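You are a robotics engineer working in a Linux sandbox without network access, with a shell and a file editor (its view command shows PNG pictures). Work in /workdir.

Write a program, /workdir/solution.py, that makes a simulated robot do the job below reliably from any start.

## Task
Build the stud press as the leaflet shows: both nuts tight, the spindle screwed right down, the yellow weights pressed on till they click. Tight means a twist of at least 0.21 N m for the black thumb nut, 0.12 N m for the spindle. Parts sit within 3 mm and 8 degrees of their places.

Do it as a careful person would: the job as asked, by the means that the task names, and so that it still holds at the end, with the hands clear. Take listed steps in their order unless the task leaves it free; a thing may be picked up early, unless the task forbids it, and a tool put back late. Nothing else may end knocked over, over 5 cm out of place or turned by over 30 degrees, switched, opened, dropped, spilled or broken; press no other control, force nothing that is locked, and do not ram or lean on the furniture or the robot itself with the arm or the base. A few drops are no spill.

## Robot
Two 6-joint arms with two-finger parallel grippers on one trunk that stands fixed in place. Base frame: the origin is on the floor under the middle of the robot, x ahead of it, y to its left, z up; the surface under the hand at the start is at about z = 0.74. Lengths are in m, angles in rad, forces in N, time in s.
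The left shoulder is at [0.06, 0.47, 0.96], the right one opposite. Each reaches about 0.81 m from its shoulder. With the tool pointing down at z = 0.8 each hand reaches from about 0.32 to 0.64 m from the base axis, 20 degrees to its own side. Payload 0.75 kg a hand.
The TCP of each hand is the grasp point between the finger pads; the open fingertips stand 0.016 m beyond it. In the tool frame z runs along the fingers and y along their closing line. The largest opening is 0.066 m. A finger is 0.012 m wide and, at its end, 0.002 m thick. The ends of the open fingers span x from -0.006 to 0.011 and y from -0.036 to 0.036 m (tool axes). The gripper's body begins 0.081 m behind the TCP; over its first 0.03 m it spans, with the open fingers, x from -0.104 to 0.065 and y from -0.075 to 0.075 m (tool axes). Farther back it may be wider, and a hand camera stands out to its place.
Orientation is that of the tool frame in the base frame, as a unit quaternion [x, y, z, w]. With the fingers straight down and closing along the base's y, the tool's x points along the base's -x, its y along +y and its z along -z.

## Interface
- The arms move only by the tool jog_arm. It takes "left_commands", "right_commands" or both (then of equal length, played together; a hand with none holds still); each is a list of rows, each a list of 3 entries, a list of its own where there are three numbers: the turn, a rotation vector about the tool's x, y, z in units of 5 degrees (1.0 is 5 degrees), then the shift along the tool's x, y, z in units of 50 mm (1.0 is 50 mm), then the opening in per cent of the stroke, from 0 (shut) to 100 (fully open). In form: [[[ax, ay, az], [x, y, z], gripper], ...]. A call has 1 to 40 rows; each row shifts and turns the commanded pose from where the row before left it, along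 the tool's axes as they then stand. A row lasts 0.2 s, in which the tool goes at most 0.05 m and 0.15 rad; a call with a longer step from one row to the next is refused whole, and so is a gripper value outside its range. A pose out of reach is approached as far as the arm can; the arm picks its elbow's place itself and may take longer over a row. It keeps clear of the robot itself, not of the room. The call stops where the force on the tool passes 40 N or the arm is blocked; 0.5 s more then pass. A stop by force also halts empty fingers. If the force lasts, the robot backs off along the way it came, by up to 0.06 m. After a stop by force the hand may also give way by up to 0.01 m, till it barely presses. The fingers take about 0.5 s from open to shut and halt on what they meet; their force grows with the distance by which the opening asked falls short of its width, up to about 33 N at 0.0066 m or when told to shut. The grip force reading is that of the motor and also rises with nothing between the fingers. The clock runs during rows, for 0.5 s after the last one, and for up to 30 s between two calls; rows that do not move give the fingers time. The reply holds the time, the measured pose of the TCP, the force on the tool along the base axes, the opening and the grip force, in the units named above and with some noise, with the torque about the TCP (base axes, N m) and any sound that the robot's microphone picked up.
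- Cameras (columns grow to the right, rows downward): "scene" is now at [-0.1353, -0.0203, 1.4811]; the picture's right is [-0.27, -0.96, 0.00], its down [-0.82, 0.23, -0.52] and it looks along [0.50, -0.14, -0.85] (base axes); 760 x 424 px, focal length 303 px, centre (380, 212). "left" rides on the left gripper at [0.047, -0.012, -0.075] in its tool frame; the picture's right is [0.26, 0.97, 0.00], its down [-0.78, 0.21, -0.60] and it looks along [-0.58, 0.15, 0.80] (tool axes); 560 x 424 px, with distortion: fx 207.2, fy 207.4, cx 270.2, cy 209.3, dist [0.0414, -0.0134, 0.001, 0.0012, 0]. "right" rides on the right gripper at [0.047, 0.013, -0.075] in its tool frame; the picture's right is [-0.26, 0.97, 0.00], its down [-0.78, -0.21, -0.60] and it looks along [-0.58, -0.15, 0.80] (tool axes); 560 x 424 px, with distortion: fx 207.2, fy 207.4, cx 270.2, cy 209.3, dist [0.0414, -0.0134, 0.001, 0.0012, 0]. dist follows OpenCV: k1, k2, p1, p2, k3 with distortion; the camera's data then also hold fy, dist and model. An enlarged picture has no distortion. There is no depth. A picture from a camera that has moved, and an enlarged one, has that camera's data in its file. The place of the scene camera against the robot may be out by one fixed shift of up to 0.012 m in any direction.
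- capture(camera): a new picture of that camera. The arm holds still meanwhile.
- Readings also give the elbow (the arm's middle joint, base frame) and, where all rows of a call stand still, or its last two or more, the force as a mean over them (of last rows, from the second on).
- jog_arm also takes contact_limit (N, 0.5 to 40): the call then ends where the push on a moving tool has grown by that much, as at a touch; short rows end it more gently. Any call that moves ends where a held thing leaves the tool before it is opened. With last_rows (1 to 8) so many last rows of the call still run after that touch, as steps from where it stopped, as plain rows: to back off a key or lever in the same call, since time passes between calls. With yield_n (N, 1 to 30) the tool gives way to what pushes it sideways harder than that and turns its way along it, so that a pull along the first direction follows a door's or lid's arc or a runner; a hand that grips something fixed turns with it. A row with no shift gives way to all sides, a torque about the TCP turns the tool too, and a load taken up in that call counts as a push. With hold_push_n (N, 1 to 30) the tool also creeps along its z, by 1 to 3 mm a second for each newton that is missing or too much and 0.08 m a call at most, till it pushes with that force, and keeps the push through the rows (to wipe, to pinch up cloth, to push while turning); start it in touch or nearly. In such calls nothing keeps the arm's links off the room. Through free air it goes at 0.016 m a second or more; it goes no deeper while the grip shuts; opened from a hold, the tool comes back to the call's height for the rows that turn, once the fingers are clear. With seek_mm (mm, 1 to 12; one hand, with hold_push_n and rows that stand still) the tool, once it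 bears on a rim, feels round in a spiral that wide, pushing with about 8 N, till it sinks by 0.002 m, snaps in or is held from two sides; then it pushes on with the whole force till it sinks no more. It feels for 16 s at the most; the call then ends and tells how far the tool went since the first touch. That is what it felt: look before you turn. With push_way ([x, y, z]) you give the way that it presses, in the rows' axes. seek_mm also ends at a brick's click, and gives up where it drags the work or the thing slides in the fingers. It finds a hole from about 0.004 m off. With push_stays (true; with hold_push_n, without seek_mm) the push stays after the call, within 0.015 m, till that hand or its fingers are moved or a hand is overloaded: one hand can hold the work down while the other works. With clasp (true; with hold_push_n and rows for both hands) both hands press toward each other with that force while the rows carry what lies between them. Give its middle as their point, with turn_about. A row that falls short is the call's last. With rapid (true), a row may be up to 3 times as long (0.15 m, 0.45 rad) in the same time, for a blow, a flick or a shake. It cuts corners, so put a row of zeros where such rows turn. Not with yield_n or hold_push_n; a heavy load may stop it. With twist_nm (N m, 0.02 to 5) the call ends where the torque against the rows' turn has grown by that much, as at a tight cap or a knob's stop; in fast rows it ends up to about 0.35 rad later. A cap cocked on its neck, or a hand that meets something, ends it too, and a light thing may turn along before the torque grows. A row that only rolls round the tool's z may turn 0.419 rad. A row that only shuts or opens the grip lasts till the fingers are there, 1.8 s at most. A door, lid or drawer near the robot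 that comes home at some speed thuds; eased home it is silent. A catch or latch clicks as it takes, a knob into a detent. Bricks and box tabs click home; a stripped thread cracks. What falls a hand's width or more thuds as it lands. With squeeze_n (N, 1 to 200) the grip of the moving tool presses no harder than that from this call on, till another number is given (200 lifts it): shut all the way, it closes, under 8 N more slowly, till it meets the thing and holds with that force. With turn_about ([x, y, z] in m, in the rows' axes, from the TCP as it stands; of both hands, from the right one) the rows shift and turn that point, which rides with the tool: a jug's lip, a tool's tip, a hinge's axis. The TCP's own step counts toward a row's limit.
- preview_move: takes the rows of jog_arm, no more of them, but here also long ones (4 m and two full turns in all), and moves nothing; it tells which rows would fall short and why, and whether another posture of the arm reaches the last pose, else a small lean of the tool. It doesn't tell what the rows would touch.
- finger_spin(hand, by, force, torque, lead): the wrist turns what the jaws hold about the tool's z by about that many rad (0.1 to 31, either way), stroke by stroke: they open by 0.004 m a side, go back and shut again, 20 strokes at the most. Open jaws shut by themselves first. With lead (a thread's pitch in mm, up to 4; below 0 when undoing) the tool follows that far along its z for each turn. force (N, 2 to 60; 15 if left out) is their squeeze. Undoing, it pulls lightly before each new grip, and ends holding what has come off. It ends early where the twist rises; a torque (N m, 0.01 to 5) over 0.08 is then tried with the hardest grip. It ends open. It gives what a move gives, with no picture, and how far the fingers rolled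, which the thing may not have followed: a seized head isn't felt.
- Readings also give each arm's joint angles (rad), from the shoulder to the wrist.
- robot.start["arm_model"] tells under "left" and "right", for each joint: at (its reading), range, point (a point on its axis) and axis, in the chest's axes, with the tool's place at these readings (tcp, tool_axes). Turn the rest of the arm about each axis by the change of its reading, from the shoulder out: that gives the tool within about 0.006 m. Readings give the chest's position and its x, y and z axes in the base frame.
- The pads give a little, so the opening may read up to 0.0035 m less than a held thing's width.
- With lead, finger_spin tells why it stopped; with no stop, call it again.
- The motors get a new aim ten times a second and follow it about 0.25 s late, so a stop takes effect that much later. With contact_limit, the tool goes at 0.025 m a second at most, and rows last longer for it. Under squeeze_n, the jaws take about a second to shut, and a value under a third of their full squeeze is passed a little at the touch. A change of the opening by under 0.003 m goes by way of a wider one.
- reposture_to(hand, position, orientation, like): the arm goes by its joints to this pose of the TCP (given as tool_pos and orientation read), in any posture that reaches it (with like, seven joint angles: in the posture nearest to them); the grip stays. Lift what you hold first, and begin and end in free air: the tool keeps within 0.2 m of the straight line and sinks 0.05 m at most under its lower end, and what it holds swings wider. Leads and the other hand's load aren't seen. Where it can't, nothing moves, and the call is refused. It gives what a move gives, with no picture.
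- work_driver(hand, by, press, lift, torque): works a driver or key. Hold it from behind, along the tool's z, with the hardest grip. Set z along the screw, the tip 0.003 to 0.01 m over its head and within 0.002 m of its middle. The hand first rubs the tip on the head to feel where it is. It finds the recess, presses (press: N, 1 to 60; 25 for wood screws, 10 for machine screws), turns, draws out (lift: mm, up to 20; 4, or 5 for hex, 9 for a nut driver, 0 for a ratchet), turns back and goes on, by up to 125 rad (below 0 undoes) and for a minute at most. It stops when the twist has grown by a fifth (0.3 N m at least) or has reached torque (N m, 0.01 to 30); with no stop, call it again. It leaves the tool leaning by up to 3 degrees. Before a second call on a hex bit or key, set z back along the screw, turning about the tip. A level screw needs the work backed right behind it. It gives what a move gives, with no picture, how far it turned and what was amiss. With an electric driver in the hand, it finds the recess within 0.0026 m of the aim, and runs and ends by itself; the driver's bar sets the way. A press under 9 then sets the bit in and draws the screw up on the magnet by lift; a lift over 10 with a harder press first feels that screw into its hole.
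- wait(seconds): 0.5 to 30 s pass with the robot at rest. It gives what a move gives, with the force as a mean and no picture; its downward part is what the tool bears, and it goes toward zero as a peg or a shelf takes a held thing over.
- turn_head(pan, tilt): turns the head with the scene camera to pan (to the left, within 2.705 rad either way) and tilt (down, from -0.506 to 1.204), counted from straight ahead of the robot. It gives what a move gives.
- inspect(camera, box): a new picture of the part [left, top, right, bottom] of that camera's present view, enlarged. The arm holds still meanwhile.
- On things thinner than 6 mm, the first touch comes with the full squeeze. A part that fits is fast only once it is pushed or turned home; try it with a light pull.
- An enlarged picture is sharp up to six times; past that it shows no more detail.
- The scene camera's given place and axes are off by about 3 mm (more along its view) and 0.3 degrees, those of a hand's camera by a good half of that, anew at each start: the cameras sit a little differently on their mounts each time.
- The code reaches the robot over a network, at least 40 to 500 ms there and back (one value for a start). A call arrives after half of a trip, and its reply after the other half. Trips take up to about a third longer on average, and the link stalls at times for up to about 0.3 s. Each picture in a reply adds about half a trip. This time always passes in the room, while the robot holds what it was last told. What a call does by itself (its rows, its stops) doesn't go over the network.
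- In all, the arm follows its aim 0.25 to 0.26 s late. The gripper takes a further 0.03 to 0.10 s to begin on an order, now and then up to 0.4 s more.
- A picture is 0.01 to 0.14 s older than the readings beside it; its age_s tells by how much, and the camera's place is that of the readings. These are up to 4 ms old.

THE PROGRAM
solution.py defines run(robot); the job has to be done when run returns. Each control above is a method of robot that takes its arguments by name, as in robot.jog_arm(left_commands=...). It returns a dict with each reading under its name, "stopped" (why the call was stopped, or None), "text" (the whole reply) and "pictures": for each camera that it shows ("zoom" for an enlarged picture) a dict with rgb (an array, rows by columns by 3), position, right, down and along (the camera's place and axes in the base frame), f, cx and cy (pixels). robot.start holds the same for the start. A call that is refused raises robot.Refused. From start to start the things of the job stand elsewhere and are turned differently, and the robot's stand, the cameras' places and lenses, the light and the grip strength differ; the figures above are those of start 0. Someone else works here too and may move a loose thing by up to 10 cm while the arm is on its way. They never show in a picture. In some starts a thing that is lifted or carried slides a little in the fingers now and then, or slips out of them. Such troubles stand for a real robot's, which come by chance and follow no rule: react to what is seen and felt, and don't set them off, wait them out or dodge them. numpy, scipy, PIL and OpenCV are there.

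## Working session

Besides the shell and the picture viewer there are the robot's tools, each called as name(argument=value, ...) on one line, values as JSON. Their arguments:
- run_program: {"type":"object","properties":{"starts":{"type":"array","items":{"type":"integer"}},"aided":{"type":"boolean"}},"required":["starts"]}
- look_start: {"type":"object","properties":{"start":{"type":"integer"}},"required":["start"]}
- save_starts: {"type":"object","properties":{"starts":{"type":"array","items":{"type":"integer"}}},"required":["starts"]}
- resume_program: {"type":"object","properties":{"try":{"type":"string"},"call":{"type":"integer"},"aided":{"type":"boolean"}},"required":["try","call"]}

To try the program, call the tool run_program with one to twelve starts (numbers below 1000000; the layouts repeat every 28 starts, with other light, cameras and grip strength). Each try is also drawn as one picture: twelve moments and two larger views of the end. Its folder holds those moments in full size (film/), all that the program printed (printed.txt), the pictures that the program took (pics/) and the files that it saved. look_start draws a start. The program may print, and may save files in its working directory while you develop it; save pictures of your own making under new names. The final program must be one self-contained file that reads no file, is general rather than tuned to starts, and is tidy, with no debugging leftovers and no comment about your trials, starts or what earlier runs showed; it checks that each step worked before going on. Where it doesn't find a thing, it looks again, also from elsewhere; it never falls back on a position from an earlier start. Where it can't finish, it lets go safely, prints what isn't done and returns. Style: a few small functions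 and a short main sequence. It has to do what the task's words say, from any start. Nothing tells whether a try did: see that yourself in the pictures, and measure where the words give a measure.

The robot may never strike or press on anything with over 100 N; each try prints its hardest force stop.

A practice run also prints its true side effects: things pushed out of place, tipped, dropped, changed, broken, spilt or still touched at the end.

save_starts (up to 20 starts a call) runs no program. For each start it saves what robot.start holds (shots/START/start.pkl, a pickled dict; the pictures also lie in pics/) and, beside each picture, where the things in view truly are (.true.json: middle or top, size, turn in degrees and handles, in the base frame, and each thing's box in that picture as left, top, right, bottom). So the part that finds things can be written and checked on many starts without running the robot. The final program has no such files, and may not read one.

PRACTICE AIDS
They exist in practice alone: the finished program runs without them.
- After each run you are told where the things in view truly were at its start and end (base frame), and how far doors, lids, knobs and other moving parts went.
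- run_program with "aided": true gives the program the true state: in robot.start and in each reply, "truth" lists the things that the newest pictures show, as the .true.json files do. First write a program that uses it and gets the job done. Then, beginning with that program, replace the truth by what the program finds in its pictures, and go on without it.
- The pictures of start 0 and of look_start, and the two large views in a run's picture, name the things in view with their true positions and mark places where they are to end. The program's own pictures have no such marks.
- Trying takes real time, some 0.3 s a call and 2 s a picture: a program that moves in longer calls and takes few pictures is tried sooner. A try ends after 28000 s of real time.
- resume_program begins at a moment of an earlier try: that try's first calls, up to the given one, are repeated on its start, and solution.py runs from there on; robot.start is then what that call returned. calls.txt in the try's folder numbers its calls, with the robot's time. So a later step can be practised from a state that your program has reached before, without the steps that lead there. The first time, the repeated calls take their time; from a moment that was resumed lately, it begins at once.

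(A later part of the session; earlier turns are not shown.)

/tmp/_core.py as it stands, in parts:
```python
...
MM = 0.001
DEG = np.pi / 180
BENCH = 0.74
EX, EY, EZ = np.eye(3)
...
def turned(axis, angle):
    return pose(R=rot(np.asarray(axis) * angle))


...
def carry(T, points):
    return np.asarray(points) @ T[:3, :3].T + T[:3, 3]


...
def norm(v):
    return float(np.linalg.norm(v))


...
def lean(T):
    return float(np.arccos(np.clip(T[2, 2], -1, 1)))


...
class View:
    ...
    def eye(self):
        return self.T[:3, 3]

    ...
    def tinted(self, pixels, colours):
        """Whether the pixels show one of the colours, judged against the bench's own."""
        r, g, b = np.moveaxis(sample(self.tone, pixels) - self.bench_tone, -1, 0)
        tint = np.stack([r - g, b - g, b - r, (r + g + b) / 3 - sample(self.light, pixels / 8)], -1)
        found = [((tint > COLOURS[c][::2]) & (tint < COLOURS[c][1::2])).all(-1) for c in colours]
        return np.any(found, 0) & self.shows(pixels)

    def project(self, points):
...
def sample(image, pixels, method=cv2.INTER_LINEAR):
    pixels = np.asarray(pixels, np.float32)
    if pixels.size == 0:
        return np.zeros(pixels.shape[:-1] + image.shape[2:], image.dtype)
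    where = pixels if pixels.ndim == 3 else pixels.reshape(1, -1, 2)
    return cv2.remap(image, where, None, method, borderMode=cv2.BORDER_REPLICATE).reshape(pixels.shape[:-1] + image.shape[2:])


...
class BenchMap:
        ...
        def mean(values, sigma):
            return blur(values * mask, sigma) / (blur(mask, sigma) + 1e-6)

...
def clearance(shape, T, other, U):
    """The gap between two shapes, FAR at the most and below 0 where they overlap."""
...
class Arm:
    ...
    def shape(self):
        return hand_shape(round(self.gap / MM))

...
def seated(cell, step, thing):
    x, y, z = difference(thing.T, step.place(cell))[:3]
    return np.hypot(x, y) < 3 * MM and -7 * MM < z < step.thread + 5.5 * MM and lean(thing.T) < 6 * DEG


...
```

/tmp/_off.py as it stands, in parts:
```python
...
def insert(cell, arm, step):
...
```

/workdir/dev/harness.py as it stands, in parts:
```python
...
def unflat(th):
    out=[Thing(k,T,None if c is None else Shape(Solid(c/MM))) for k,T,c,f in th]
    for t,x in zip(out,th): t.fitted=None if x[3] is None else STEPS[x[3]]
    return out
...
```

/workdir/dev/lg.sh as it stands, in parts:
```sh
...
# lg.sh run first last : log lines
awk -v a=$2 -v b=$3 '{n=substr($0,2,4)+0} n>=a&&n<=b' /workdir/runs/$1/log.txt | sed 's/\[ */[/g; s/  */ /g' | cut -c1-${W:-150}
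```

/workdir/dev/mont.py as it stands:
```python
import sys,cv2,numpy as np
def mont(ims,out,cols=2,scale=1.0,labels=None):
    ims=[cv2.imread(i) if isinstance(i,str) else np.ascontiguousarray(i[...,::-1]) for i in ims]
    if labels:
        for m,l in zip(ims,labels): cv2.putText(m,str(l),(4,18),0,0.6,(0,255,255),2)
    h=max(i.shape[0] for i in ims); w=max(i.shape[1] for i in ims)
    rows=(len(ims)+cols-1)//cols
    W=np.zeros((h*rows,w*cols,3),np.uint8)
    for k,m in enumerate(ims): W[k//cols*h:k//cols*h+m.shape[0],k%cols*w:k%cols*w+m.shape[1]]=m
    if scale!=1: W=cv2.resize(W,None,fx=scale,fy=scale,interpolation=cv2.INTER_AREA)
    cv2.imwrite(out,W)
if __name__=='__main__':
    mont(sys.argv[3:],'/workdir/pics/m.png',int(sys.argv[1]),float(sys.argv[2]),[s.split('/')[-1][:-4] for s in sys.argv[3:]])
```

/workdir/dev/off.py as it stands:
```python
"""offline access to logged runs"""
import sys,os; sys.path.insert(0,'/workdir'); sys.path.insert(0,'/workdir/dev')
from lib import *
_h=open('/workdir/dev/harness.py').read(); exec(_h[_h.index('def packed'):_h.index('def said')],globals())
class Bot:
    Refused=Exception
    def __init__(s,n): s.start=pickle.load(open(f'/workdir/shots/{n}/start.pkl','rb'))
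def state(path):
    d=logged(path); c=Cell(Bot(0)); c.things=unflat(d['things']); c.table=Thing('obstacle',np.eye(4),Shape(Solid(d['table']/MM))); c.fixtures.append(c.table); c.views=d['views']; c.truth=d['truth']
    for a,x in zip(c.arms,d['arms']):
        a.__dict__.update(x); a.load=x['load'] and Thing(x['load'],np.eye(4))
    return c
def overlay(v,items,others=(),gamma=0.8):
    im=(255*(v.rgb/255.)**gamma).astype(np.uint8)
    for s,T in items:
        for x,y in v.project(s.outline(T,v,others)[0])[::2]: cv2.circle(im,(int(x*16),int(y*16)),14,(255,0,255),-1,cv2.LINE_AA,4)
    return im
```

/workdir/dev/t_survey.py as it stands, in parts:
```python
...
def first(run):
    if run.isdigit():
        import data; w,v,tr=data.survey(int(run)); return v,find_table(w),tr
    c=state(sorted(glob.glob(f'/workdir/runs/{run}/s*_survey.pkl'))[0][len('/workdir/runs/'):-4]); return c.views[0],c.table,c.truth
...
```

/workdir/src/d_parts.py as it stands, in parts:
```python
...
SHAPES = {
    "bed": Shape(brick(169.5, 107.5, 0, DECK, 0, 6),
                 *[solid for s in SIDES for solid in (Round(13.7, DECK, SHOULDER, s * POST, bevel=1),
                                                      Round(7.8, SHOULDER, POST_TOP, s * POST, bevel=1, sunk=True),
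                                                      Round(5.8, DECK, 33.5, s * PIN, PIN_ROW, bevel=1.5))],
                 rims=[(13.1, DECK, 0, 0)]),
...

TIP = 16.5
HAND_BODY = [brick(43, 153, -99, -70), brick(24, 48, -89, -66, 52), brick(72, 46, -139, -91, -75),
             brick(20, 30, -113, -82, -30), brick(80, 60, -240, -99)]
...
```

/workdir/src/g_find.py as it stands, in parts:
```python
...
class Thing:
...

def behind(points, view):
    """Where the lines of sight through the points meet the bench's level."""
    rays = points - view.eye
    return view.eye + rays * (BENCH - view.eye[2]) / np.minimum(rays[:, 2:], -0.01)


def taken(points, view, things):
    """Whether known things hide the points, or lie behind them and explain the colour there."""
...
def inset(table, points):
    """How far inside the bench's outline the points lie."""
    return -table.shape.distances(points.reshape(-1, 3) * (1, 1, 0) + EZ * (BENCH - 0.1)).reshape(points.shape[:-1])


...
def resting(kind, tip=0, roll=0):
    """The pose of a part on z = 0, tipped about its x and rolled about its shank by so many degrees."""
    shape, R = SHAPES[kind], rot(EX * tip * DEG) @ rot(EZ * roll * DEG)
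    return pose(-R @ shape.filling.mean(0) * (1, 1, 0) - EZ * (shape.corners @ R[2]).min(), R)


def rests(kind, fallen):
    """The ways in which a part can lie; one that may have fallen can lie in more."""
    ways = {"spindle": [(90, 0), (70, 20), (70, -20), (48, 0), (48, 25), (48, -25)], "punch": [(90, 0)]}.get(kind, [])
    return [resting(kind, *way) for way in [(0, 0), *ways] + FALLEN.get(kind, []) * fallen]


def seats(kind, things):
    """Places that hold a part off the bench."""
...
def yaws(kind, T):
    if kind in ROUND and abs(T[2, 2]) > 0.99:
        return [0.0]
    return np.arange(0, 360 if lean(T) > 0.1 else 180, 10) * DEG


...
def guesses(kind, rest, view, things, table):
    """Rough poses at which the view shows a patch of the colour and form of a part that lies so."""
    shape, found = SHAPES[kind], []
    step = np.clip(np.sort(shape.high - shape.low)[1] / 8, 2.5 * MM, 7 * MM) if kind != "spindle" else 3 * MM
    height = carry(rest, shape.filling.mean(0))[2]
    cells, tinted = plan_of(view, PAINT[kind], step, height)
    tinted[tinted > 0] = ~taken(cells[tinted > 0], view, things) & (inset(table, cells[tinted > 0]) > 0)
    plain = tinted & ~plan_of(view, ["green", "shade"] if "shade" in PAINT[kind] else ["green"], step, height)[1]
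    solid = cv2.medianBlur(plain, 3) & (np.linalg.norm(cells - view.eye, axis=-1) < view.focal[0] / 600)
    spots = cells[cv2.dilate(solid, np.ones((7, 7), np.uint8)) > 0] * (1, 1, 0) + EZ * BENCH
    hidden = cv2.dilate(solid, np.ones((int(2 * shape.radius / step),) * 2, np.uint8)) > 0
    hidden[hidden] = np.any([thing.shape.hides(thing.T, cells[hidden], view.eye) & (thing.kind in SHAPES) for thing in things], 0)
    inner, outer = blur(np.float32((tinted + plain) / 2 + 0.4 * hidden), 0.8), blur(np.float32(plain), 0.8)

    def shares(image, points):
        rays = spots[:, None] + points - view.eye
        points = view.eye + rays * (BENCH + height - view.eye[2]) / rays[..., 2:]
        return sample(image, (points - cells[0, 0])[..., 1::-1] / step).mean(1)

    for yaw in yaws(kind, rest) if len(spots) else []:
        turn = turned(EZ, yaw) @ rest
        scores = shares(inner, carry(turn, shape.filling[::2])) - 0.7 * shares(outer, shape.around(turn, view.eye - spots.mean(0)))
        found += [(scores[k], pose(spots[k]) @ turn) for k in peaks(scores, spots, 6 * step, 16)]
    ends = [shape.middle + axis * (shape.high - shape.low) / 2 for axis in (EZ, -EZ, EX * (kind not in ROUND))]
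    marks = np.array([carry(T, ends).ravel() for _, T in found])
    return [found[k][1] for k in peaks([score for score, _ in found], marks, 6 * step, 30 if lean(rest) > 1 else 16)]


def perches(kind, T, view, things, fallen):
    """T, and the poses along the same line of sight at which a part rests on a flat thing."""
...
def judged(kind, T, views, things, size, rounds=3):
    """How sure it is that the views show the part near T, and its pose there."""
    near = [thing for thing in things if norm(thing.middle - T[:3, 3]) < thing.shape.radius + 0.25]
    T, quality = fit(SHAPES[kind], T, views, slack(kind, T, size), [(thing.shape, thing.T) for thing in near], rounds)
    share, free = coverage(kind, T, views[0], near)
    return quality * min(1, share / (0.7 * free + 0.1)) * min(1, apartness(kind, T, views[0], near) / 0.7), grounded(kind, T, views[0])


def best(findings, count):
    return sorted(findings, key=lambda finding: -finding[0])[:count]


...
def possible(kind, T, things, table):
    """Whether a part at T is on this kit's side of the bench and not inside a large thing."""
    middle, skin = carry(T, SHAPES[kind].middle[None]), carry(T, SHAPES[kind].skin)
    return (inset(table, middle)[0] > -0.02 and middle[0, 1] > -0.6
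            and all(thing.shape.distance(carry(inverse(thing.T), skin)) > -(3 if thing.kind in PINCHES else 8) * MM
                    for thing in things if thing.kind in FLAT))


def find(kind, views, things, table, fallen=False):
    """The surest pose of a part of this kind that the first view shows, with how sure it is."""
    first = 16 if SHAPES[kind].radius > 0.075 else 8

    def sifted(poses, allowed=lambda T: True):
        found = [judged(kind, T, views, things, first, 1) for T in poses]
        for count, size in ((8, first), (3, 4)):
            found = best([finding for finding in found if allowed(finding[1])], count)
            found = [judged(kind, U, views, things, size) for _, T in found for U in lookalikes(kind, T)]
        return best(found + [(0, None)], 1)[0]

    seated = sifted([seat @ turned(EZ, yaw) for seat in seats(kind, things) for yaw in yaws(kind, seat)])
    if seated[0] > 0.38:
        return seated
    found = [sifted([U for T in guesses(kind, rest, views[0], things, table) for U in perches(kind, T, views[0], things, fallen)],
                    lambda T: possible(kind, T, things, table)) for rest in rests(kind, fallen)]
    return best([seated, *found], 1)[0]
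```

View /workdir/pics/m.png

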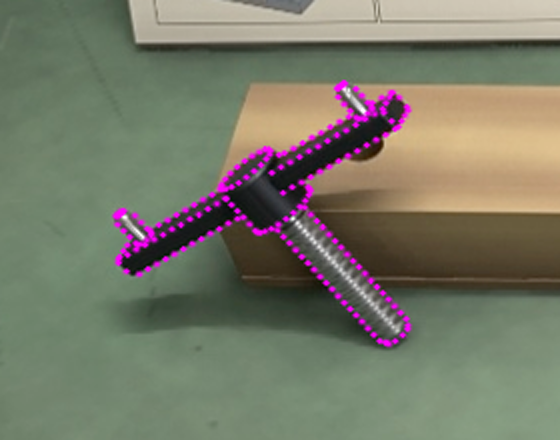

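```bash
cd /workdir; cat > /tmp/e.py <<'E'
import sys; sys.path.insert(0,'/workdir/dev'); from ed import sub
sub('g_find.py',''', (48, 0), (48, 25), (48, -25)]''',''']''')
sub('g_find.py','''    seated = sifted([seat @ turned(EZ, yaw) for seat in seats(kind, things) for yaw in yaws(kind, seat)])
    if seated[0] > 0.38:
        return seated
    found = [sifted([U for T in guesses(kind, rest, views[0], things, table) for U in perches(kind, T, views[0], things, fallen)],
                    lambda T: possible(kind, T, things, table)) for rest in rests(kind, fallen)]
    return best([seated, *found], 1)[0]
''','''    def lying(rest, allowed):
        poses = [U for T in guesses(kind, rest, views[0], things, table) for U in perches(kind, T, views[0], things, fallen)]
        return sifted(poses, lambda T: possible(kind, T, things, table) and allowed(T))

    def propped(T):
        return any(clearance(SHAPES[kind], T, thing.shape, thing.T) < 8 * MM for thing in things if thing.kind in SHAPES)

    found = [sifted([seat @ turned(EZ, yaw) for seat in seats(kind, things) for yaw in yaws(kind, seat)])]
    if found[0][0] < 0.38:
        found += [lying(rest, lambda T: True) for rest in rests(kind, fallen)]
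    if best(found, 1)[0][0] < 0.42:
        found += [lying(resting(kind, *way), propped) for way in PROPPED.get(kind, [])]
    return best(found, 1)[0]
''')
sub('d_parts.py','''
TIP = 16.5''','''PROPPED = {"spindle": [(tip, roll) for tip in (30, 50) for roll in range(-60, 91, 30)], "punch": [(25, 0), (45, 0), (65, 0)]}

TIP = 16.5''')
E
python3 /tmp/e.py; cat > /tmp/a.py <<'E'
from off import *
c=state('033_start17/s0135_survey'); v=c.views[0]
things=unflat(pickle.load(open('/tmp/th17.pkl','rb'))); U0=np.load('/tmp/U17.npy')
for way in PROPPED['spindle']:
    rest=resting('spindle',*way)
    t0=time.time()
    gs=guesses('spindle',rest,v,things,c.table)
    d=[norm(carry(T,SHAPES['spindle'].middle)-carry(U0,SHAPES['spindle'].middle)) for T in gs]
    f=best([judged('spindle',T,[v],things,8,1) for T in gs],8)
    f=best([judged('spindle',T,[v],things,8) for _,T in f],3)
    f=best([judged('spindle',T,[v],things,4) for _,T in f],1)[0]
    print(way,len(gs),np.argmin(d),'%.0f'%(min(d)/MM),'%.2f'%f[0],f[1][:3,3]/MM,'%.0f %.0f'%(lean(f[1])/DEG,np.arcsin(f[1][2,0])/DEG),possible('spindle',f[1],things,c.table),'%.0fs'%(time.time()-t0))
t0=time.time();q,T=find('spindle',[v],things,c.table); print(q,T[:3,3]/MM,lean(T)/DEG,time.time()-t0)
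E
./py /tmp/a.py 2>&1 | tail -30; sed -n 30,40p src/d_parts.py
```

```text
(30, -60) 16 0 3 0.52 [444.44 311.42 741.16] 36 -30 True 4s
(30, -30) 16 13 161 0.02 [604.51 505.64 741.44] 41 -10 True 3s
(30, 0) 16 6 3 0.29 [439.98 314.47 741.41] 33 -1 True 2s
(30, 30) 16 6 7 0.30 [382.55 506.55 744.25] 40 21 True 2s
(30, 60) 16 0 20 0.31 [436.33 305.22 747.22] 54 52 False 2s
(30, 90) 16 1 4 0.50 [444.35 311.42 741.16] 36 30 True 2s
(50, -60) 16 5 162 0.26 [428.47 508.4  742.54] 44 -25 True 2s
(50, -30) 16 15 172 0.02 [326.31 525.91 743.79] 58 -10 True 2s
(50, 0) 16 9 177 0.05 [687.   518.51 742.63] 62 -9 True 2s
(50, 30) 16 15 174 0.04 [694.97 520.86 742.51] 59 25 True 2s
(50, 60) 16 15 162 0.29 [515.82 497.04 761.35] 68 49 True 2s
(50, 90) 16 15 146 0.10 [403.45 453.21 742.77] 46 45 True 2s
0.5225243512314833 [444.44 311.42 741.16] 36.208925647867424 26.12386131286621
PAINT = {"bed": ["blue"], "anvil": ["black"], "fence": ["white", "steel"], "spring": ["red"], "bush": ["brass", "yellow"],
         "ram plate": ["white", "steel"], "punch": ["steel", "black", "white", "shade"], "cross bar": ["blue"], "washer": ["steel", "white"],
         "nut": ["black"], "spindle": ["black", "steel"], "weight": ["yellow"], "block": ["wood"], "rest": ["wood", "brass"]}
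TWICE = {"spring", "bush", "washer", "nut", "weight"}
FLAT = {"fence", "ram plate", "cross bar", "bed", "block", "rest"}
THREADED = {"nut", "spindle"}
SLENDER = {"punch", "spindle"}
ROUND = TWICE | {"anvil", "punch"}
FALLEN = {"anvil": [(90, 0), (180, 0)], "fence": [(90, 0), (90, 90)], "spring": [(90, 0)], "bush": [(107, 0), (180, 0)],
          "punch": [(180, 0)], "cross bar": [(180, 0)], "nut": [(90, 0)]}
PROPPED = {"spindle": [(tip, roll) for tip in (30, 50) for roll in range(-60, 91, 30)], "punch": [(25, 0), (45, 0), (65, 0)]}
```

```bash
cd /workdir; cat dev/virt.py; cat dev/par.sh; cat src/e_arm.py
```

```text
"""virtual run: perfect arms and eyes; audits gaps.  usage: virt.py [-v] starts"""
from lib import *
import lib, traceback, copy, os
G=lib.__dict__; V='-v' in sys.argv
class Refused(Exception): pass
class Bot:
    Refused=Refused
    def __init__(s,n): s.start=pickle.load(open(f'shots/{n}/start.pkl','rb'))
S=type('S',(),{})()
def say(*a):
    if V: print('   ',*a)
def audit(arm,q):
    cell=S.cell; names=('hand','forearm','load')
    for name,(shape,T) in zip(names,arm.bodies(q,arm.gap)):
        for t in cell.things+cell.fixtures:
            if t is S.target and name=='hand': continue
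            if name=='load' and (S.mode in('put','pick','set')): continue
            g=clearance(shape,T,t.shape,t.T)
            if g<2*MM:
                k=(S.tag,S.mode,name,t.kind if t is not cell.table else 'table'); S.close[k]=min(S.close.get(k,1),g)
def follow(arm,path,still=0,free=True,**o):
    for q in path:
        if S.mode!='tow':
            audit(arm,(q+arm.q)/2); audit(arm,q)
        arm.q=q
    S.time+=0.2*(len(path)+still)+0.8; return True
def play(arm,rows,**o):
    S.time+=0.2*len(rows)+0.8; arm.reply=dict(stopped='torque' if 'twist_nm' in o and S.seated else None,text='')
    arm.gap=max(arm.opening,S.width if arm.opening==0 else 0); arm.snapped=True; return True
_roll=Arm.roll
def roll(arm,by,rate=0.4,**o):
    arm.q=arm.q-np.eye(6)[5]*arm.side*by; assert abs(arm.q[5])<3.06,arm.q; return _roll(arm,by,rate,**o)
Arm.follow,Arm.play,Arm.roll=follow,play,roll
def stub(f): G[f.__name__]=f; return f
def wrap(name,mode,before=None,after=None):
    f=G[name]
    def g(*a,**k):
        old=S.mode; S.mode=mode or old
        if before: before(*a,**k)
        try: r=f(*a,**k)
        finally: S.mode=old
        if after: after(r,*a,**k)
        return r
    G[name]=g
@stub
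def measure(cell,arm,thing,spread): S.time+=2; return True
@stub
def check_load(cell,arm): S.time+=2
@stub
def sight(cell,arm,step): S.time+=3
@stub
def survey(cell):
    for arm in cell.arms: park(cell,arm)
    S.time+=40
@stub
def height_of(cell,arm,thing):
    S.n+=1; S.seated=S.n>2; return 0 if S.seated else 0.004
def b_pick(cell,arm,thing,hold):
    S.width,S.target=hold.width,thing; S.line+=f' {thing.kind[:3]}{arm.name[0].upper()}{hold.angle/DEG:.0f}'+(f'~{hold.awkward:.0f}' if hold.awkward else ''); S.tag=thing.kind
wrap('pick','pick',b_pick)
wrap('fly','fly')
def a_set(r,cell,arm,*a,**k): t=cell.things[-1]; S.line+=f'>({t.T[0,3]*100:.0f},{t.T[1,3]*100:.0f}{",lying" if lean(t.T)>1 else ""})'
wrap('set_down','set',None,a_set)
def b_tow(cell,arm,start,end,rise): S.width,S.target=0.0137,cell.bed; S.tag='tow'
def a_tow(r,cell,arm,start,end,rise):
    cell.bed.T=S.swept[-1].T; S.line+=f' TOW{arm.name[0].upper()}{np.arccos(-start[2,2])/DEG:.0f}s{np.arccos(min(1,abs(unit(end[:3,3]-start[:3,3])@start[:3,1])))/DEG:.0f}>({cell.bed.T[0,3]*100:.0f},{cell.bed.T[1,3]*100:.0f},{heading(cell.bed.T)/DEG:.0f};{misplacement(cell,posts_of(cell.bed.T))/MM:.0f})'
wrap('tow','tow',b_tow,a_tow)
wrap('best_tow',None,None,lambda r,c:setattr(S,'swept',r and r[1]))
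wrap('pass_gate','put'); wrap('push_home','put')
def b_screw(cell,thing): S.n,S.seated,S.width,S.target=0,False,holds(thing.kind)[0].width,thing
wrap('screw_down','screw',b_screw)
def layout(n):
    d=pickle.load(open(f'pics/lay{n}.pkl','rb')); cell=Cell(Bot(n)); sol=lambda c:Shape(Solid(c/MM))
    cell.things=[Thing(k,T,None if c is None else sol(c)) for k,T,c in d['things']]
    cell.table=Thing('obstacle',np.eye(4),sol(d['table'])); cell.fixtures.append(cell.table)
    for arm in cell.arms: arm.q=arm.posture(parking(arm))
    if n in (1,4,7):
        tr=d['truth']; off=cell.bed.middle-tr['press bed'][0]['centre']; t=tr['spindle'][0]
        T=upright(0,0,BENCH,(t['yaw']+{1:180,4:180,7:0}[n])*DEG)@resting('spindle',90); T[:2,3]+=(np.array(t['centre'])+off-carry(T,SHAPES['spindle'].middle))[:2]
        sp=Thing('spindle',T); cell.things=[x for x in cell.things if not(x.kind=='obstacle' and norm((x.middle-sp.middle)[:2])<0.06)]+[sp]
        if n==7:
            p=cell.the('punch'); p.T=upright(*(np.array(tr['steel punch die'][0]['centre'])+off)[:2]); cell.things=[x for x in cell.things if not(x.kind=='obstacle' and norm((x.middle-p.middle)[:2])<0.04)]
    return cell
def logged_state(p):
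    import off
    c=off.state(p); cell=Cell(Bot(0)); sol=lambda c:Shape(Solid(c/MM))
    cell.things=[Thing(t.kind,t.T,sol(t.shape.corners) if t.kind=='obstacle' else None) for t in c.things]
    for t,u in zip(cell.things,c.things): t.fitted=u.fitted and STEPS[off.STEPS.index(u.fitted)]
    cell.table=Thing('obstacle',np.eye(4),sol(c.table.shape.corners)); cell.fixtures.append(cell.table)
    for arm in cell.arms: arm.q=arm.posture(parking(arm))
    return cell
if __name__=='__main__':
  for n in [a for a in sys.argv[1:] if a!='-v']:
    S.cell=cell=layout(int(n)) if n.isdigit() else logged_state(n); n=n.replace('/','_'); S.close={}; S.time=0; S.line=f'start {n} bed({cell.bed.T[0,3]*100:.0f},{cell.bed.T[1,3]*100:.0f},{heading(cell.bed.T)/DEG:.0f}):'; S.mode=S.tag=S.target=None; S.seated=False; t0=time.time(); slow=[]
    if os.environ.get('FALL'):
        k,*v=os.environ['FALL'].split(','); tip,roll,x,y,yaw=map(float,v); [t for t in cell.all(k) if not t.fitted][0].T=upright(x,y,BENCH,yaw*DEG)@resting(k,tip,roll)
    for step in STEPS[:int(os.environ.get('N',99))]:
        t1=time.time()
        if step.part(cell): continue
        if os.environ.get('ONLY') and step.kind not in os.environ['ONLY'] and cell.built:
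            t=[t for t in cell.all(step.kind) if not t.fitted][0]; t.T,t.fitted=step.place(cell),step; continue
        try: do_step(cell,step)
        except Exception as e:
            S.line+=f' !!{step.kind}: {e}'; pickle.dump(([(t.kind,t.T,t.shape.corners if t.kind=='obstacle' else None,t.fitted and STEPS.index(t.fitted)) for t in cell.things],[(a.q,a.load and a.load.kind,a.load_pose) for a in cell.arms]),open(f'/tmp/fail{n}.pkl','wb'))
            if not isinstance(e,Trouble): S.line+='\n'+traceback.format_exc()[-700:]
            break
        if time.time()-t1>20: slow.append(f'{step.kind} {time.time()-t1:.0f}s')
    print(S.line,f'| sim {S.time:.0f}s cpu {time.time()-t0:.0f}s',slow)
    if S.close: print('    close:',', '.join(f"{'/'.join(map(str,k))} {v/MM:.1f}" for k,v in S.close.items()))
    sys.stdout.flush()
def failed(n):
    cell=layout(n); th,ar=pickle.load(open(f'/tmp/fail{n}.pkl','rb'))
    cell.things=[Thing(k,T,None if c is None else Shape(Solid(c/MM))) for k,T,c,f in th]
    for t,x in zip(cell.things,th): t.fitted=None if x[3] is None else STEPS[x[3]]
    for a,(q,k,P) in zip(cell.arms,ar): a.q,a.load,a.load_pose=q,k and Thing(k,np.eye(4)),P
    return cell
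def why(cell,thing,top=8):
    out=[]
    for arm in cell.arms:
        for hold in holds(thing.kind):
            for U in turns(thing.kind,thing.T):
                T=U@hold.entry
                if abs(T[2,1])>0.5 or T[2,2]>-0.4: continue
                q=arm.posture(T)
                if q is None: out.append((-arm.stretch(T),arm.name,round(hold.angle/DEG),'stretch %.3f'%arm.stretch(T))); continue
                g=gaps(cell,arm,q,hold.opening,[thing]); k=g.argmin(); th=(cell.besides(thing)+cell.fixtures)[k]
                out.append((g[k],arm.name,round(hold.angle/DEG),round((hold.grip@PINCH)[2,3]/MM),'lean %.0f'%(np.arccos(-T[2,2])/DEG),'side %.2f'%T[2,1],'table' if th is cell.table else th.kind,'%.1f'%(g[k]/MM),'back',arm.joints_for(T@BACK,q) is not None))
    for o in sorted(out,key=lambda o:-o[0])[:top]: print('   ',o[1:])
#!/bin/bash
# par.sh script args... : splits args over two processes
cd /workdir; s=$1; shift; a=(); b=(); i=0; for x in "$@"; do if ((i++%2)); then b+=($x); else a+=($x); fi; done
./py $s "${a[@]}" > /tmp/o1 2>&1 & ./py $s "${b[@]}" > /tmp/o2 2>&1; wait; tail -qn 40 /tmp/o1 /tmp/o2 | cut -c1-${W:-260}


# ---------------------------------------------------------------- the arms

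JOINTS = [0, 1, 3, 4, 5, 6]
DEAD_BAND = np.array([5.6, 15.3, 11, 3.4, 4.2, 6.2]) * 1e-3
SAG = np.array([0, -17, -12, 0, 1.5, 0]) * 1e-3
SAG_RANGE = np.array([3, 10, 9, 5, 5, 4]) * 1e-3
STROKE = 0.066
PLACE_FIRST = np.diag([1, 1, 1, 0.03, 0.03, 0.03])


class Arm:
    """One arm: its kinematics, their calibration, and moves that allow for the joints' friction."""

    def __init__(self, robot, name):
        self.robot, self.name, self.side = robot, name, 1 if name == "left" else -1
        model, chest = robot.start["arm_model"][name], np.array(robot.start["chest position"])
        self.rest, limits = (np.array(model[k])[JOINTS] for k in ("at", "range"))
        self.low, self.high = limits[:, 0] + 0.05, limits[:, 1] - 0.05
        self.low[4] = 0.15
        self.axes = unit(np.array(model["axis"])[JOINTS])
        self.points = np.array(model["point"])[JOINTS] + chest
        self.rest_tool = pose(model["tcp"] + chest, square_axes(model["tool_axes"]))
        self.read_mount = inverse(self.rest_tool) @ View(robot.start["pictures"][name]).T
        self.mount, self.offsets, self.fix = self.read_mount, np.zeros(6), np.eye(4)
        self.sag, self.opening, self.bench_tone = SAG, STROKE, None
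        self.load = self.hold = self.load_pose = self.gripped_pose = None
        self.snapped = False
        self.note(robot.start)
        self.command, self.lost = self.q + SAG, np.ones(6, bool)

    def chain(self, q):
        """The tool pose at the joint angles q, with each joint's axis and a point on it."""
        R, t, axes, points = np.eye(3), np.zeros(3), np.empty((6, 3)), np.empty((6, 3))
        for k in range(6):
            axes[k], points[k] = R @ self.axes[k], R @ self.points[k] + t
            R = R @ rot(self.axes[k] * (q[k] - self.rest[k]))
            t = points[k] - R @ self.points[k]
        return pose(t, R) @ self.rest_tool, axes, points

    def jacobian(self, q):
        T, axes, points = self.chain(q)
        return T, np.vstack([np.cross(axes, T[:3, 3] - points).T, axes.T])

    def tool_at(self, q):
        return self.fix @ self.chain(q + self.offsets)[0]

    @property
    def tool(self):
        return self.tool_at(self.q)

    def joints_for(self, T, q):
        """The readings near q that put the tool at T, or None if it is out of reach."""
        if self.stretch(T) > 0.993:
            return None
        for _ in range(25):
            now, J = self.jacobian(q + self.offsets)
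            step = np.linalg.solve(J.T @ J + 1e-6 * np.eye(6), J.T @ difference(inverse(self.fix) @ T, now))
            q = q + step / max(1, abs(step).max() / 0.5)
            if abs(step).max() < 2e-4:
                q[5] = wrapped(q[5])
                return q if self.spare(q).min() > 0 else None
        return None

    def joints_passing(self, T, q):
        """Readings near q that put the tool at T's place, turned as nearly like T as the joints allow."""
        for _ in range(12):
            now, J = self.jacobian(q + self.offsets)
            J, error, step, free = PLACE_FIRST @ J, PLACE_FIRST @ difference(inverse(self.fix) @ T, now), np.zeros(6), np.ones(6, bool)
            for _ in range(2):
                K = J * free
                step += np.linalg.solve(K.T @ K + 1e-6 * np.eye(6), K.T @ (error - J @ step))
                step /= max(1, abs(step).max() / 0.4)
                free[:5] &= self.spare(q + step)[:5] >= 0
                step[:5] = ((q + step).clip(self.low, self.high) - q)[:5]
            q = q + step
            if abs(step).max() < 1e-3:
                break
        return q.clip(self.low, self.high)

    def spare(self, q):
        """How far each joint is from the end of its range."""
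        return np.minimum(q - self.low, self.high - q)

    def posture(self, T):
        """The readings that put the tool at T in the arm's usual posture, or None."""
        q, out = np.array([0, 0.5, 1.1, 0, 1.4, 0]), self.outreach(T)
        if self.stretch(T) > 0.993 or norm(out[:2]) < 0.17:
            return None
        for k, now in ((0, lambda U: self.outreach(U)), (5, lambda U: U[:3, 0])):
            U, axes, _ = self.chain(q)
            q[k] = np.arctan2(np.cross(now(U), now(T)) @ axes[k], np.cross(now(U), axes[k]) @ np.cross(now(T), axes[k]))
        return self.joints_for(T, q)

    def outreach(self, T):
        """From the shoulder to the wrist, with the tool at T."""
        return carry(inverse(self.fix) @ T @ inverse(self.rest_tool), self.points[4]) - self.points[1]

    def stretch(self, T):
        return norm(self.outreach(T)) / self.span

    def drawn_in(self, T):
        """T, moved toward the shoulder as far as it takes to reach it."""
        out = self.outreach(T)
        excess = norm(out[:2]) - np.sqrt((0.975 * self.span) ** 2 - out[2] ** 2)
        return pose(T[:3, 3] - unit(out * (1, 1, 0)) * max(excess, 0), T[:3, :3])

    def bodies(self, q, gap):
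        """The shapes of hand, forearm and load, with their poses."""
        T, (_, _, points) = self.tool_at(q), self.chain(q + self.offsets)
        along = unit(points[3] - points[4])
        across = unit(np.cross(EZ, along))
        found = [(hand_shape(round(gap / MM), 3), T), (FOREARM, pose(points[4], np.column_stack([across, np.cross(along, across), along])))]
        return found + ([(self.load.shape, T @ self.load_pose)] if self.load else [])

    @property
    def span(self):
        return norm(self.points[2] - self.points[1]) + norm(self.points[4] - self.points[2])

    def wound(self, q=None):
        """How far the wrist is rolled in the direction that screws things down."""
        return -self.side * (self.q if q is None else q)[5]

    def joints_behind(self, T, q, turn_noise):
        """Joint readings q, sharpened by the tool pose T that was read with them."""
        now, J = self.jacobian(q)
        weights = np.r_[[1 / 6e-5] * 3, [1 / turn_noise] * 3][:, None] ** 2
        return q + np.linalg.solve(J.T @ (weights * J) + np.eye(6) / 6e-4 ** 2,
                                   (weights * J).T @ difference(T, now))

    def note(self, reply):
        self.reply = reply
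        read = pose(self.read("tool_pos"), from_quaternion(self.read("orientation")))
        self.q = self.joints_behind(read, self.read("joint angles")[JOINTS], 7e-4)
        self.gap = float(self.read("finger_gap"))
        return reply

    def read(self, what):
        return np.array(self.reply[f"{self.name}_{what}"])

    def play(self, rows, **options):
        """Runs rows (turn, shift); says whether they ran to their end."""
        percent = float(np.clip(100 * self.opening / STROKE, 0, 100))
        rows = [[list(turn / (5 * DEG)), list(shift / 0.05), percent] for turn, shift in rows]
        stopped = self.note(self.robot.jog_arm(**{self.name + "_commands": rows}, **options))["stopped"]
        self.snapped |= any(sound in self.reply["text"].partition("heard")[2] for sound in ("snap", "click"))
        if stopped or "hold_push_n" in options or "out of reach" in self.reply["text"]:
            self.command, self.lost = self.q + self.sag, np.ones(6, bool)
        if self.load and self.gap < self.hold.width - 6 * MM:
            kind, self.load = self.load.kind, None
            raise Trouble(f"the {kind} slipped out of the fingers")
        return not stopped

    def stand(self, count=1, **options):
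        return self.play([(np.zeros(3), np.zeros(3))] * count, **options)

    def push(self, force):
        return self.stand(10, hold_push_n=force, push_way=list(-self.tool[2, :3]))

    def roll(self, by, rate=0.4, **options):
        count = int(abs(by) / rate) + 1
        self.command = self.command - np.eye(6)[5] * self.side * by
        return self.play([(EZ * by / count, np.zeros(3))] * count, **options)

    def follow(self, path, still=0, free=True, **options):
        """Goes through the joint readings in path, leading each joint by its dead band. Free moves teach the sag."""
        rows, aim, way, mark, turning = [], self.chain(self.command)[0], np.zeros(6), self.q, self.q
        for q in path:
            now = np.where(abs(q - mark) > 6e-4, np.sign(q - mark), way)
            way, mark, turning = now, np.where(abs(q - mark) > 6e-4, q, mark), np.where(now == way, turning, mark)
            self.command = q + self.sag + 0.88 * way * DEAD_BAND
            step = difference(self.chain(self.command)[0], aim)
            count = int(max(norm(step[:3]) / 0.049, norm(step[3:]) / 0.149)) + 1
            for _ in range(count):
                rows.append((aim[:3, :3].T @ step[3:] / count, aim[:3, :3].T @ step[:3] / count))
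                aim = nudged(aim, step / count)
        rows += [(np.zeros(3), np.zeros(3))] * still
        if not all(self.play(rows[begin:begin + 40], **options) for begin in range(0, len(rows), 40)):
            return False
        if free:
            lag, slid = self.command - self.sag - self.q, way * (self.q - turning) > 1.5e-3
            slid |= (way == 0) & (abs(self.q - turning) > 3e-3)
            miss = lag - np.where(slid, np.sign(self.q - turning) * DEAD_BAND, lag.clip(-DEAD_BAND, DEAD_BAND))
            miss *= np.where(self.lost, 1, 0.25 if len(path) < 3 else 0.6)
            sag = np.where(self.lost, self.sag, (self.sag + miss).clip(SAG - SAG_RANGE, SAG + SAG_RANGE))
            self.command, self.sag, self.lost = self.command - miss + sag - self.sag, sag, self.lost & ~slid
        return True

    def line(self, goal, q=None, stride=0.03, end=None):
        """Joint readings for a straight move of the tool from q to goal, or None."""
        q = self.q if q is None else q
        end = self.joints_for(goal, q) if end is None else end
        if end is None:
            return None
        start, first, path = self.tool_at(q)[:3, 3], q, []
        count = int(max(norm(goal[:3, 3] - start) / stride, abs(end - q)[[0, 3, 5]].max() / 0.11,
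                        norm(difference(goal, self.tool_at(q))[3:]) / 0.11)) + 1
        for part in np.arange(1, count) / count:
            between = first + part * (end - first)
            T = pose(start + part * (goal[:3, 3] - start), self.tool_at(between)[:3, :3])
            path.append(self.joints_passing(T, between) if self.stretch(T) < 0.999 else between)
        return path + [end]

    def move(self, goal, stride=0.03, **options):
        path = self.line(goal, stride=stride)
        if path is None:
            raise Trouble(f"the {self.name} hand can't reach there")
        return self.follow(path, **options)

    def nudge(self, goal, scale, **options):
        """A short move to goal, give or take scale, with as few joints as may be: those at rest don't waver."""
        error, J = difference(goal, self.tool) / scale, self.jacobian(self.q)[1] / scale[:, None]
        for joints in ([1], [3, 5], [1, 3, 5], [3, 4, 5], [1, 3, 4, 5], [0, 1, 3, 4, 5]):
            step = np.zeros(6)
            step[joints] = np.linalg.lstsq(J[:, joints], error, rcond=None)[0]
            if norm(error - J @ step) < 0.9:
                return self.follow([self.q + step], **options)
        return self.move(goal, **options)

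    def settle(self, goal, across, along, turn, tries=8):
        """Corrects until the tool is at goal, within so many mm across and up, and degrees."""
        scale = spreads(across, along, turn, turn).diagonal()
        for _ in range(tries):
            error = difference(goal, self.tool) / scale
            if max(norm(error[:2]), abs(error[2]), norm(error[3:])) < 1:
                return True
            self.nudge(goal, scale)
        return False

    def grip(self, opening, **options):
        self.opening = opening
        return self.stand(**options)

    @property
    def shape(self):
        return hand_shape(round(self.gap / MM))

    def mask(self, view):
        for finger in self.shape.solids[:4]:
            pixels = view.project(carry(view.T @ inverse(self.mount), np.vstack(finger.edge_points)))
            cv2.fillConvexPoly(view.blocked, cv2.convexHull(pixels.round().astype(np.int32)), 1)
        view.blocked = cv2.dilate(view.blocked, np.ones((int(view.focal[0] / 80) * 2 + 3,) * 2, np.uint8))
        return view

    def snap(self):
        """A picture of the hand camera, posed by the calibrated arm."""
        view = View(self.robot.capture(camera=self.name)["pictures"][self.name])
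        self.q = self.joints_behind(view.T @ inverse(self.read_mount), self.q, 1e-4)
        view.T = self.chain(self.q + self.offsets)[0] @ self.mount
        if self.bench_tone is not None:
            view.bench_tone = self.bench_tone
        return self.mask(view)

    def look(self, bench):
        """A picture of the hand camera, posed by the bench's grain, which also corrects the tool's pose."""
        view = self.snap()
        expected = view.T
        if not bench.locate(view, [5]):
            view.T = self.fix @ expected
        self.fix = view.T @ inverse(expected)
        return view

    def zoom(self, view, point, radius):
        """An enlarged picture round a point, taken from where view was."""
        half = np.clip(radius * view.focal[0] / norm(point - view.eye) * 1.2, 36, 150) * np.array([4 / 3, 1])
        middle = np.clip(view.project(point), half, view.size - half)
        box = [int(v) for v in np.r_[middle - half, middle + half]]
        close = View(self.robot.inspect(camera=self.name, box=box)["pictures"]["zoom"])
        close.T = view.T
        return self.mask(close)
```

```bash
cd /workdir; mkdir -p old; cat > /tmp/all.sh <<'E'
cd /workdir
./py dev/t_survey.py 033_start1 033_start4 033_start6 033_start12 033_start14 033_start15 033_start16 032_start3 032_start8 > /tmp/o1 2>&1 &
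./py dev/t_survey.py 032_start10 032_start13 0 2 5 7 9 11 033_start17 > /tmp/o2 2>&1; wait; cat /tmp/o1 /tmp/o2
E
cat > /tmp/e.py <<'E'
import sys; sys.path.insert(0,'/workdir/dev'); from ed import sub
sub('g_find.py','''def behind(points, view):
    """Where the lines of sight through the points meet the bench's level."""
    rays = points - view.eye
    return view.eye + rays * (BENCH - view.eye[2]) / np.minimum(rays[:, 2:], -0.01)
''','''def behind(points, view, height=0.0):
    """Where the lines of sight through the points meet a level over the bench."""
    rays = points - view.eye
    return view.eye + rays * (BENCH + height - view.eye[2]) / np.minimum(rays[..., 2:], -0.01)
''')
sub('g_find.py','''    tinted[tinted > 0] = ~taken(cells[tinted > 0], view, things) & (inset(table, cells[tinted > 0]) > 0)
''','''    tops = behind(cells[tinted > 0], view, carry(rest, shape.corners)[:, 2].max() if lean(rest) > 0.1 else height)
    tinted[tinted > 0] = ~taken(tops, view, things) & (inset(table, behind(tops, view)) > 0)
''')
sub('g_find.py','''        rays = spots[:, None] + points - view.eye
        points = view.eye + rays * (BENCH + height - view.eye[2]) / rays[..., 2:]
        return sample(image, (points - cells[0, 0])[..., 1::-1] / step).mean(1)
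''','''        return sample(image, (behind(spots[:, None] + points, view, height) - cells[0, 0])[..., 1::-1] / step).mean(1)
''')
sub('g_find.py','30 if lean(rest) > 1 else 16','30 if lean(rest) > 0.1 else 16')
E
python3 /tmp/e.py; bash /tmp/all.sh
```

```text
033_start1 |bed 57 |blo 56 [2] |cro 62 |ram 66 |res 49 |spr 52 50 |wei 44 43 |fen 56 [3] |anv 57 |nut 63 56 |bus 56 55 |was 59 57 |spi 20 |pun 51 [4] 71s
033_start4 |bed 43 |blo 53 [2] |cro 53 |ram 49 |res 62 |spr 45 32 |wei 41 28 |fen 34 [4] |anv 47 |nut 47 44 |bus 46 44 |was 45 42 |spi 37 |pun 45 [7] 78s
033_start6 |bed 45 |blo 39 [2] |cro 55 |ram 47 |res 56 |spr 45 40 |wei 43 37 |fen 43 [2] |anv 45 |nut 52 48 |bus 47 45 |was 46 42 |spi 39 |pun 35 [5] 82s
033_start12 |bed 62 |blo 62 [2] |cro 68 |ram 70 |res 59 |spr 57 53 |wei 46 46 |fen 61 [2] |anv 61 |nut 66 60 |bus 70 56 |was 64 57 |spi 45 |pun 46 [2] 41s
033_start14 |bed 49 |blo 42 [2] |cro 60 |ram 61 |res 51 |spr 53 50 |wei 46 45 |fen 63 [3] |anv 56 |nut 65 63 |bus 64 63 |was 67 61 |spi 49 |pun 16 [2] 26s
033_start15 |bed 53 |blo 46 [2] |cro 57 |ram 53 |res 51 |spr 39 38 |wei 50 44 |fen 56 [2] |anv 45 |nut 48 47 |bus 54 49 |was 50 48 |spi 47 |pun 46 [2] 33s
033_start16 |bed 53 |blo 54 [2] |cro 60 |ram 61 |res 62 |spr 52 49 |wei 43 31 |fen 53 [2] |anv 49 |nut 53 53 |bus 57 57 |was 49 49 |spi 43 |pun 25 [4] 45s
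032_start3 |bed 57 |blo 57 [2] |cro 63 |ram 59 |res 50 |spr 54 51 |wei 48 45 |fen 69 [2] |anv 56 |nut 58 55 |bus 59 48 |was 58 55 |spi 52 |pun 46 [1] 27s
032_start8 |bed 56 |blo 50 [2] |cro 61 |ram 66 |res 56 |spr 51 46 |wei 45 42 |fen 60 [2] |anv 53 |nut 59 58 |bus 53 53 |was 54 53 |spi 54 |pun 46 [2] 19s
032_start10 |bed 54 |blo 56 [2] |cro 58 |ram 60 |res 56 |spr 48 41 |wei 45 42 |fen 50 [2] |anv 48 |nut 52 48 |bus 53 48 |was 43 41 |spi 45 |pun 43 [1] 31s
032_start13 |bed 56 |blo 44 [2] |cro 56 |ram 61 |res 61 |spr 43 42 |wei 40 40 |fen 57 [3] |anv 47 |nut 50 49 |bus 54 38 |was 52 48 |spi 53 |pun 37 [2] 31s
0 |bed 56 |blo 43 [2] |cro 60 |ram 58 |res 63 |spr 46 46 |wei 48 40 |fen 42 [2] |anv 48 |nut 51 47 |bus 53 46 |was 48 48 |spi 45 |pun 41 [1] 39s
2 |bed 53 |blo 54 [2] |cro 62 |ram 60 |res 62 |spr 55 52 |wei 54 51 |fen 61 [2] |anv 51 |nut 56 50 |bus 60 52 |was 51 51 |spi 47 |pun 45 [1] 39s
5 |bed 60 |blo 57 [2] |cro 68 |ram 80 |res 59 |spr 54 53 |wei 62 56 |fen 62 [1] |anv 65 |nut 68 66 |bus 59 53 |was 60 53 |spi 53 |pun 54 [1] 28s
7 |bed 59 |blo 63 [2] |cro 62 |ram 68 |res 70 |spr 59 54 |wei 53 52 |fen 77 [2] |anv 60 |nut 63 53 |bus 67 51 |was 67 67 |spi 48 |pun 42 [1] 39s
9 |bed 50 |blo 55 [2] |cro 67 |ram 60 |res 67 |spr 58 54 |wei 68 57 |fen 58 [3] |anv 51 |nut 54 51 |bus 51 50 |was 51 50 |spi 25!472 |pun 49 [4] 67s
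11 |bed 47 |blo 54 [2] |cro 58 |ram 53 |res 75 |spr 62 62 |wei 62 57 |fen 70 [2] |anv 58 |nut 58 52 |bus 69 55 |was 67 62 |spi 49 |pun 52 [3] 33s
033_start17 |bed 55 |blo 52 [2] |cro 57 |ram 60 |res 62 |spr 50 40 |wei 43 33 |fen 56 [2] |anv 51 |nut 53 51 |bus 51 48 |was 48 48 |spi 52 |pun 43 [3] 71s
```

```bash
cd /workdir; cat dev/lib.py | head -20; for s in 1 14 16 4 6; do grep -m4 -E "find (spindle|punch)" runs/033_start$s/log.txt | sed 's/  */ /g' | cut -c1-120; echo; done
```

```text
import sys,glob,pickle,time; sys.path.insert(0,'/workdir/dev'); sys.path.insert(0,'/workdir')
import numpy as np
np.set_printoptions(precision=2,suppress=True,linewidth=170)
_src=''.join(open(f).read() for f in sorted(glob.glob('/workdir/src/[a-y]_*.py')))
open('/tmp/_core.py','w').write(_src)
exec(compile(_src,'/tmp/_core.py','exec'),globals())
from mont import mont
def asview(d):
    v=View.__new__(View); v.__dict__.update(d); return v
def rect(v,T,w,h,s,grid=10):
    """plane z=0 of T, w x h mm, s px/mm"""
    xs=(np.arange(int(w*s))-w*s/2)/s*MM; ys=-(np.arange(int(h*s))-h*s/2)/s*MM
    X,Y=np.meshgrid(xs,ys); P=carry(T,np.dstack([X,Y,0*X]))
    im=sample(v.rgb,v.project(P),cv2.INTER_CUBIC).copy()
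    im=(255*(im/255.)**0.7).astype(np.uint8)
    if grid:
        for x in range(-int(w/2/grid)*grid,int(w/2)+1,grid):
            for y in range(-int(h/2/grid)*grid,int(h/2)+1,grid):
                cv2.drawMarker(im,(int(w*s/2+x*s),int(h*s/2-y*s)),(255,0,0) if x and y else (255,255,0),cv2.MARKER_CROSS,5,1)
    return im
[ 42 83] find spindle 0.17 (array([453.8, 515.4, 742. ]), 52)
[ 44 121] find spindle hand 0.48 (array([486.4, 488.1, 764.9]), 94)
[ 45 121] find spindle hand 0.43 (array([485.9, 489.3, 748.8]), 89)

[ 52 85] find punch 0.15 (array([ 309.3, -434.4, 753. ]), 94)
[ 54 121] find punch hand 0.22 (array([506.6, 546.8, 750.6]), 89)
[ 55 121] find punch hand 0.16 (array([556.2, 542.2, 763.5]), 108)
[ 57 129] find punch hand 0.36 (array([747.5, 27.3, 751. ]), 87)

[ 42 79] find spindle 0.38 (array([404.2, 454.1, 749.3]), 87)
[ 42 79] find punch 0.23 (array([562.1, 24.5, 749.9]), 90)
[ 44 117] find punch hand 0.14 (array([563.2, 66.1, 750.7]), 91)
[ 46 127] find punch hand 0.12 (array([459.7, 378.3, 752.5]), 94)

[ 45 106] find spindle 0.36 (array([523.4, 508.3, 750.8]), 86)
[ 47 128] find spindle hand 0.41 (array([523.2, 515.7, 749.5]), 89)
[ 48 128] find spindle hand 0.38 (array([526.1, 512.5, 747.3]), 87)

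[ 42 71] find spindle 0.20 (array([431.2, 226. , 739.7]), 15)
[ 44 108] find spindle hand 0.11 (array([384. , 266.7, 765.9]), 91)
[ 46 116] find spindle hand 0.37 (array([423.8, 209.4, 743.1]), 68)
[ 47 116] find spindle hand 0.33 (array([424.7, 209.2, 745.1]), 67)
```

```bash
cd /workdir; cat > /tmp/a.py <<'E'
from off import *
import t_survey
ims=[]
for run,pt in (('033_start1',None),('9',None),('033_start14',None),('033_start16',None)):
    v,table,tr=t_survey.first(run)
    im=(255*(v.rgb/255.)**0.8).astype(np.uint8)
    p=v.project(np.array([0.42,0.28,0.75])).astype(int)
    ims.append(cv2.resize(im[max(p[1]-200,0):p[1]+200,max(p[0]-420,0):p[0]+380],(700,350)))
mont(ims,'pics/m.png',2)
E
./py /tmp/a.py 2>&1 | tail
```

```text
(no output)
```

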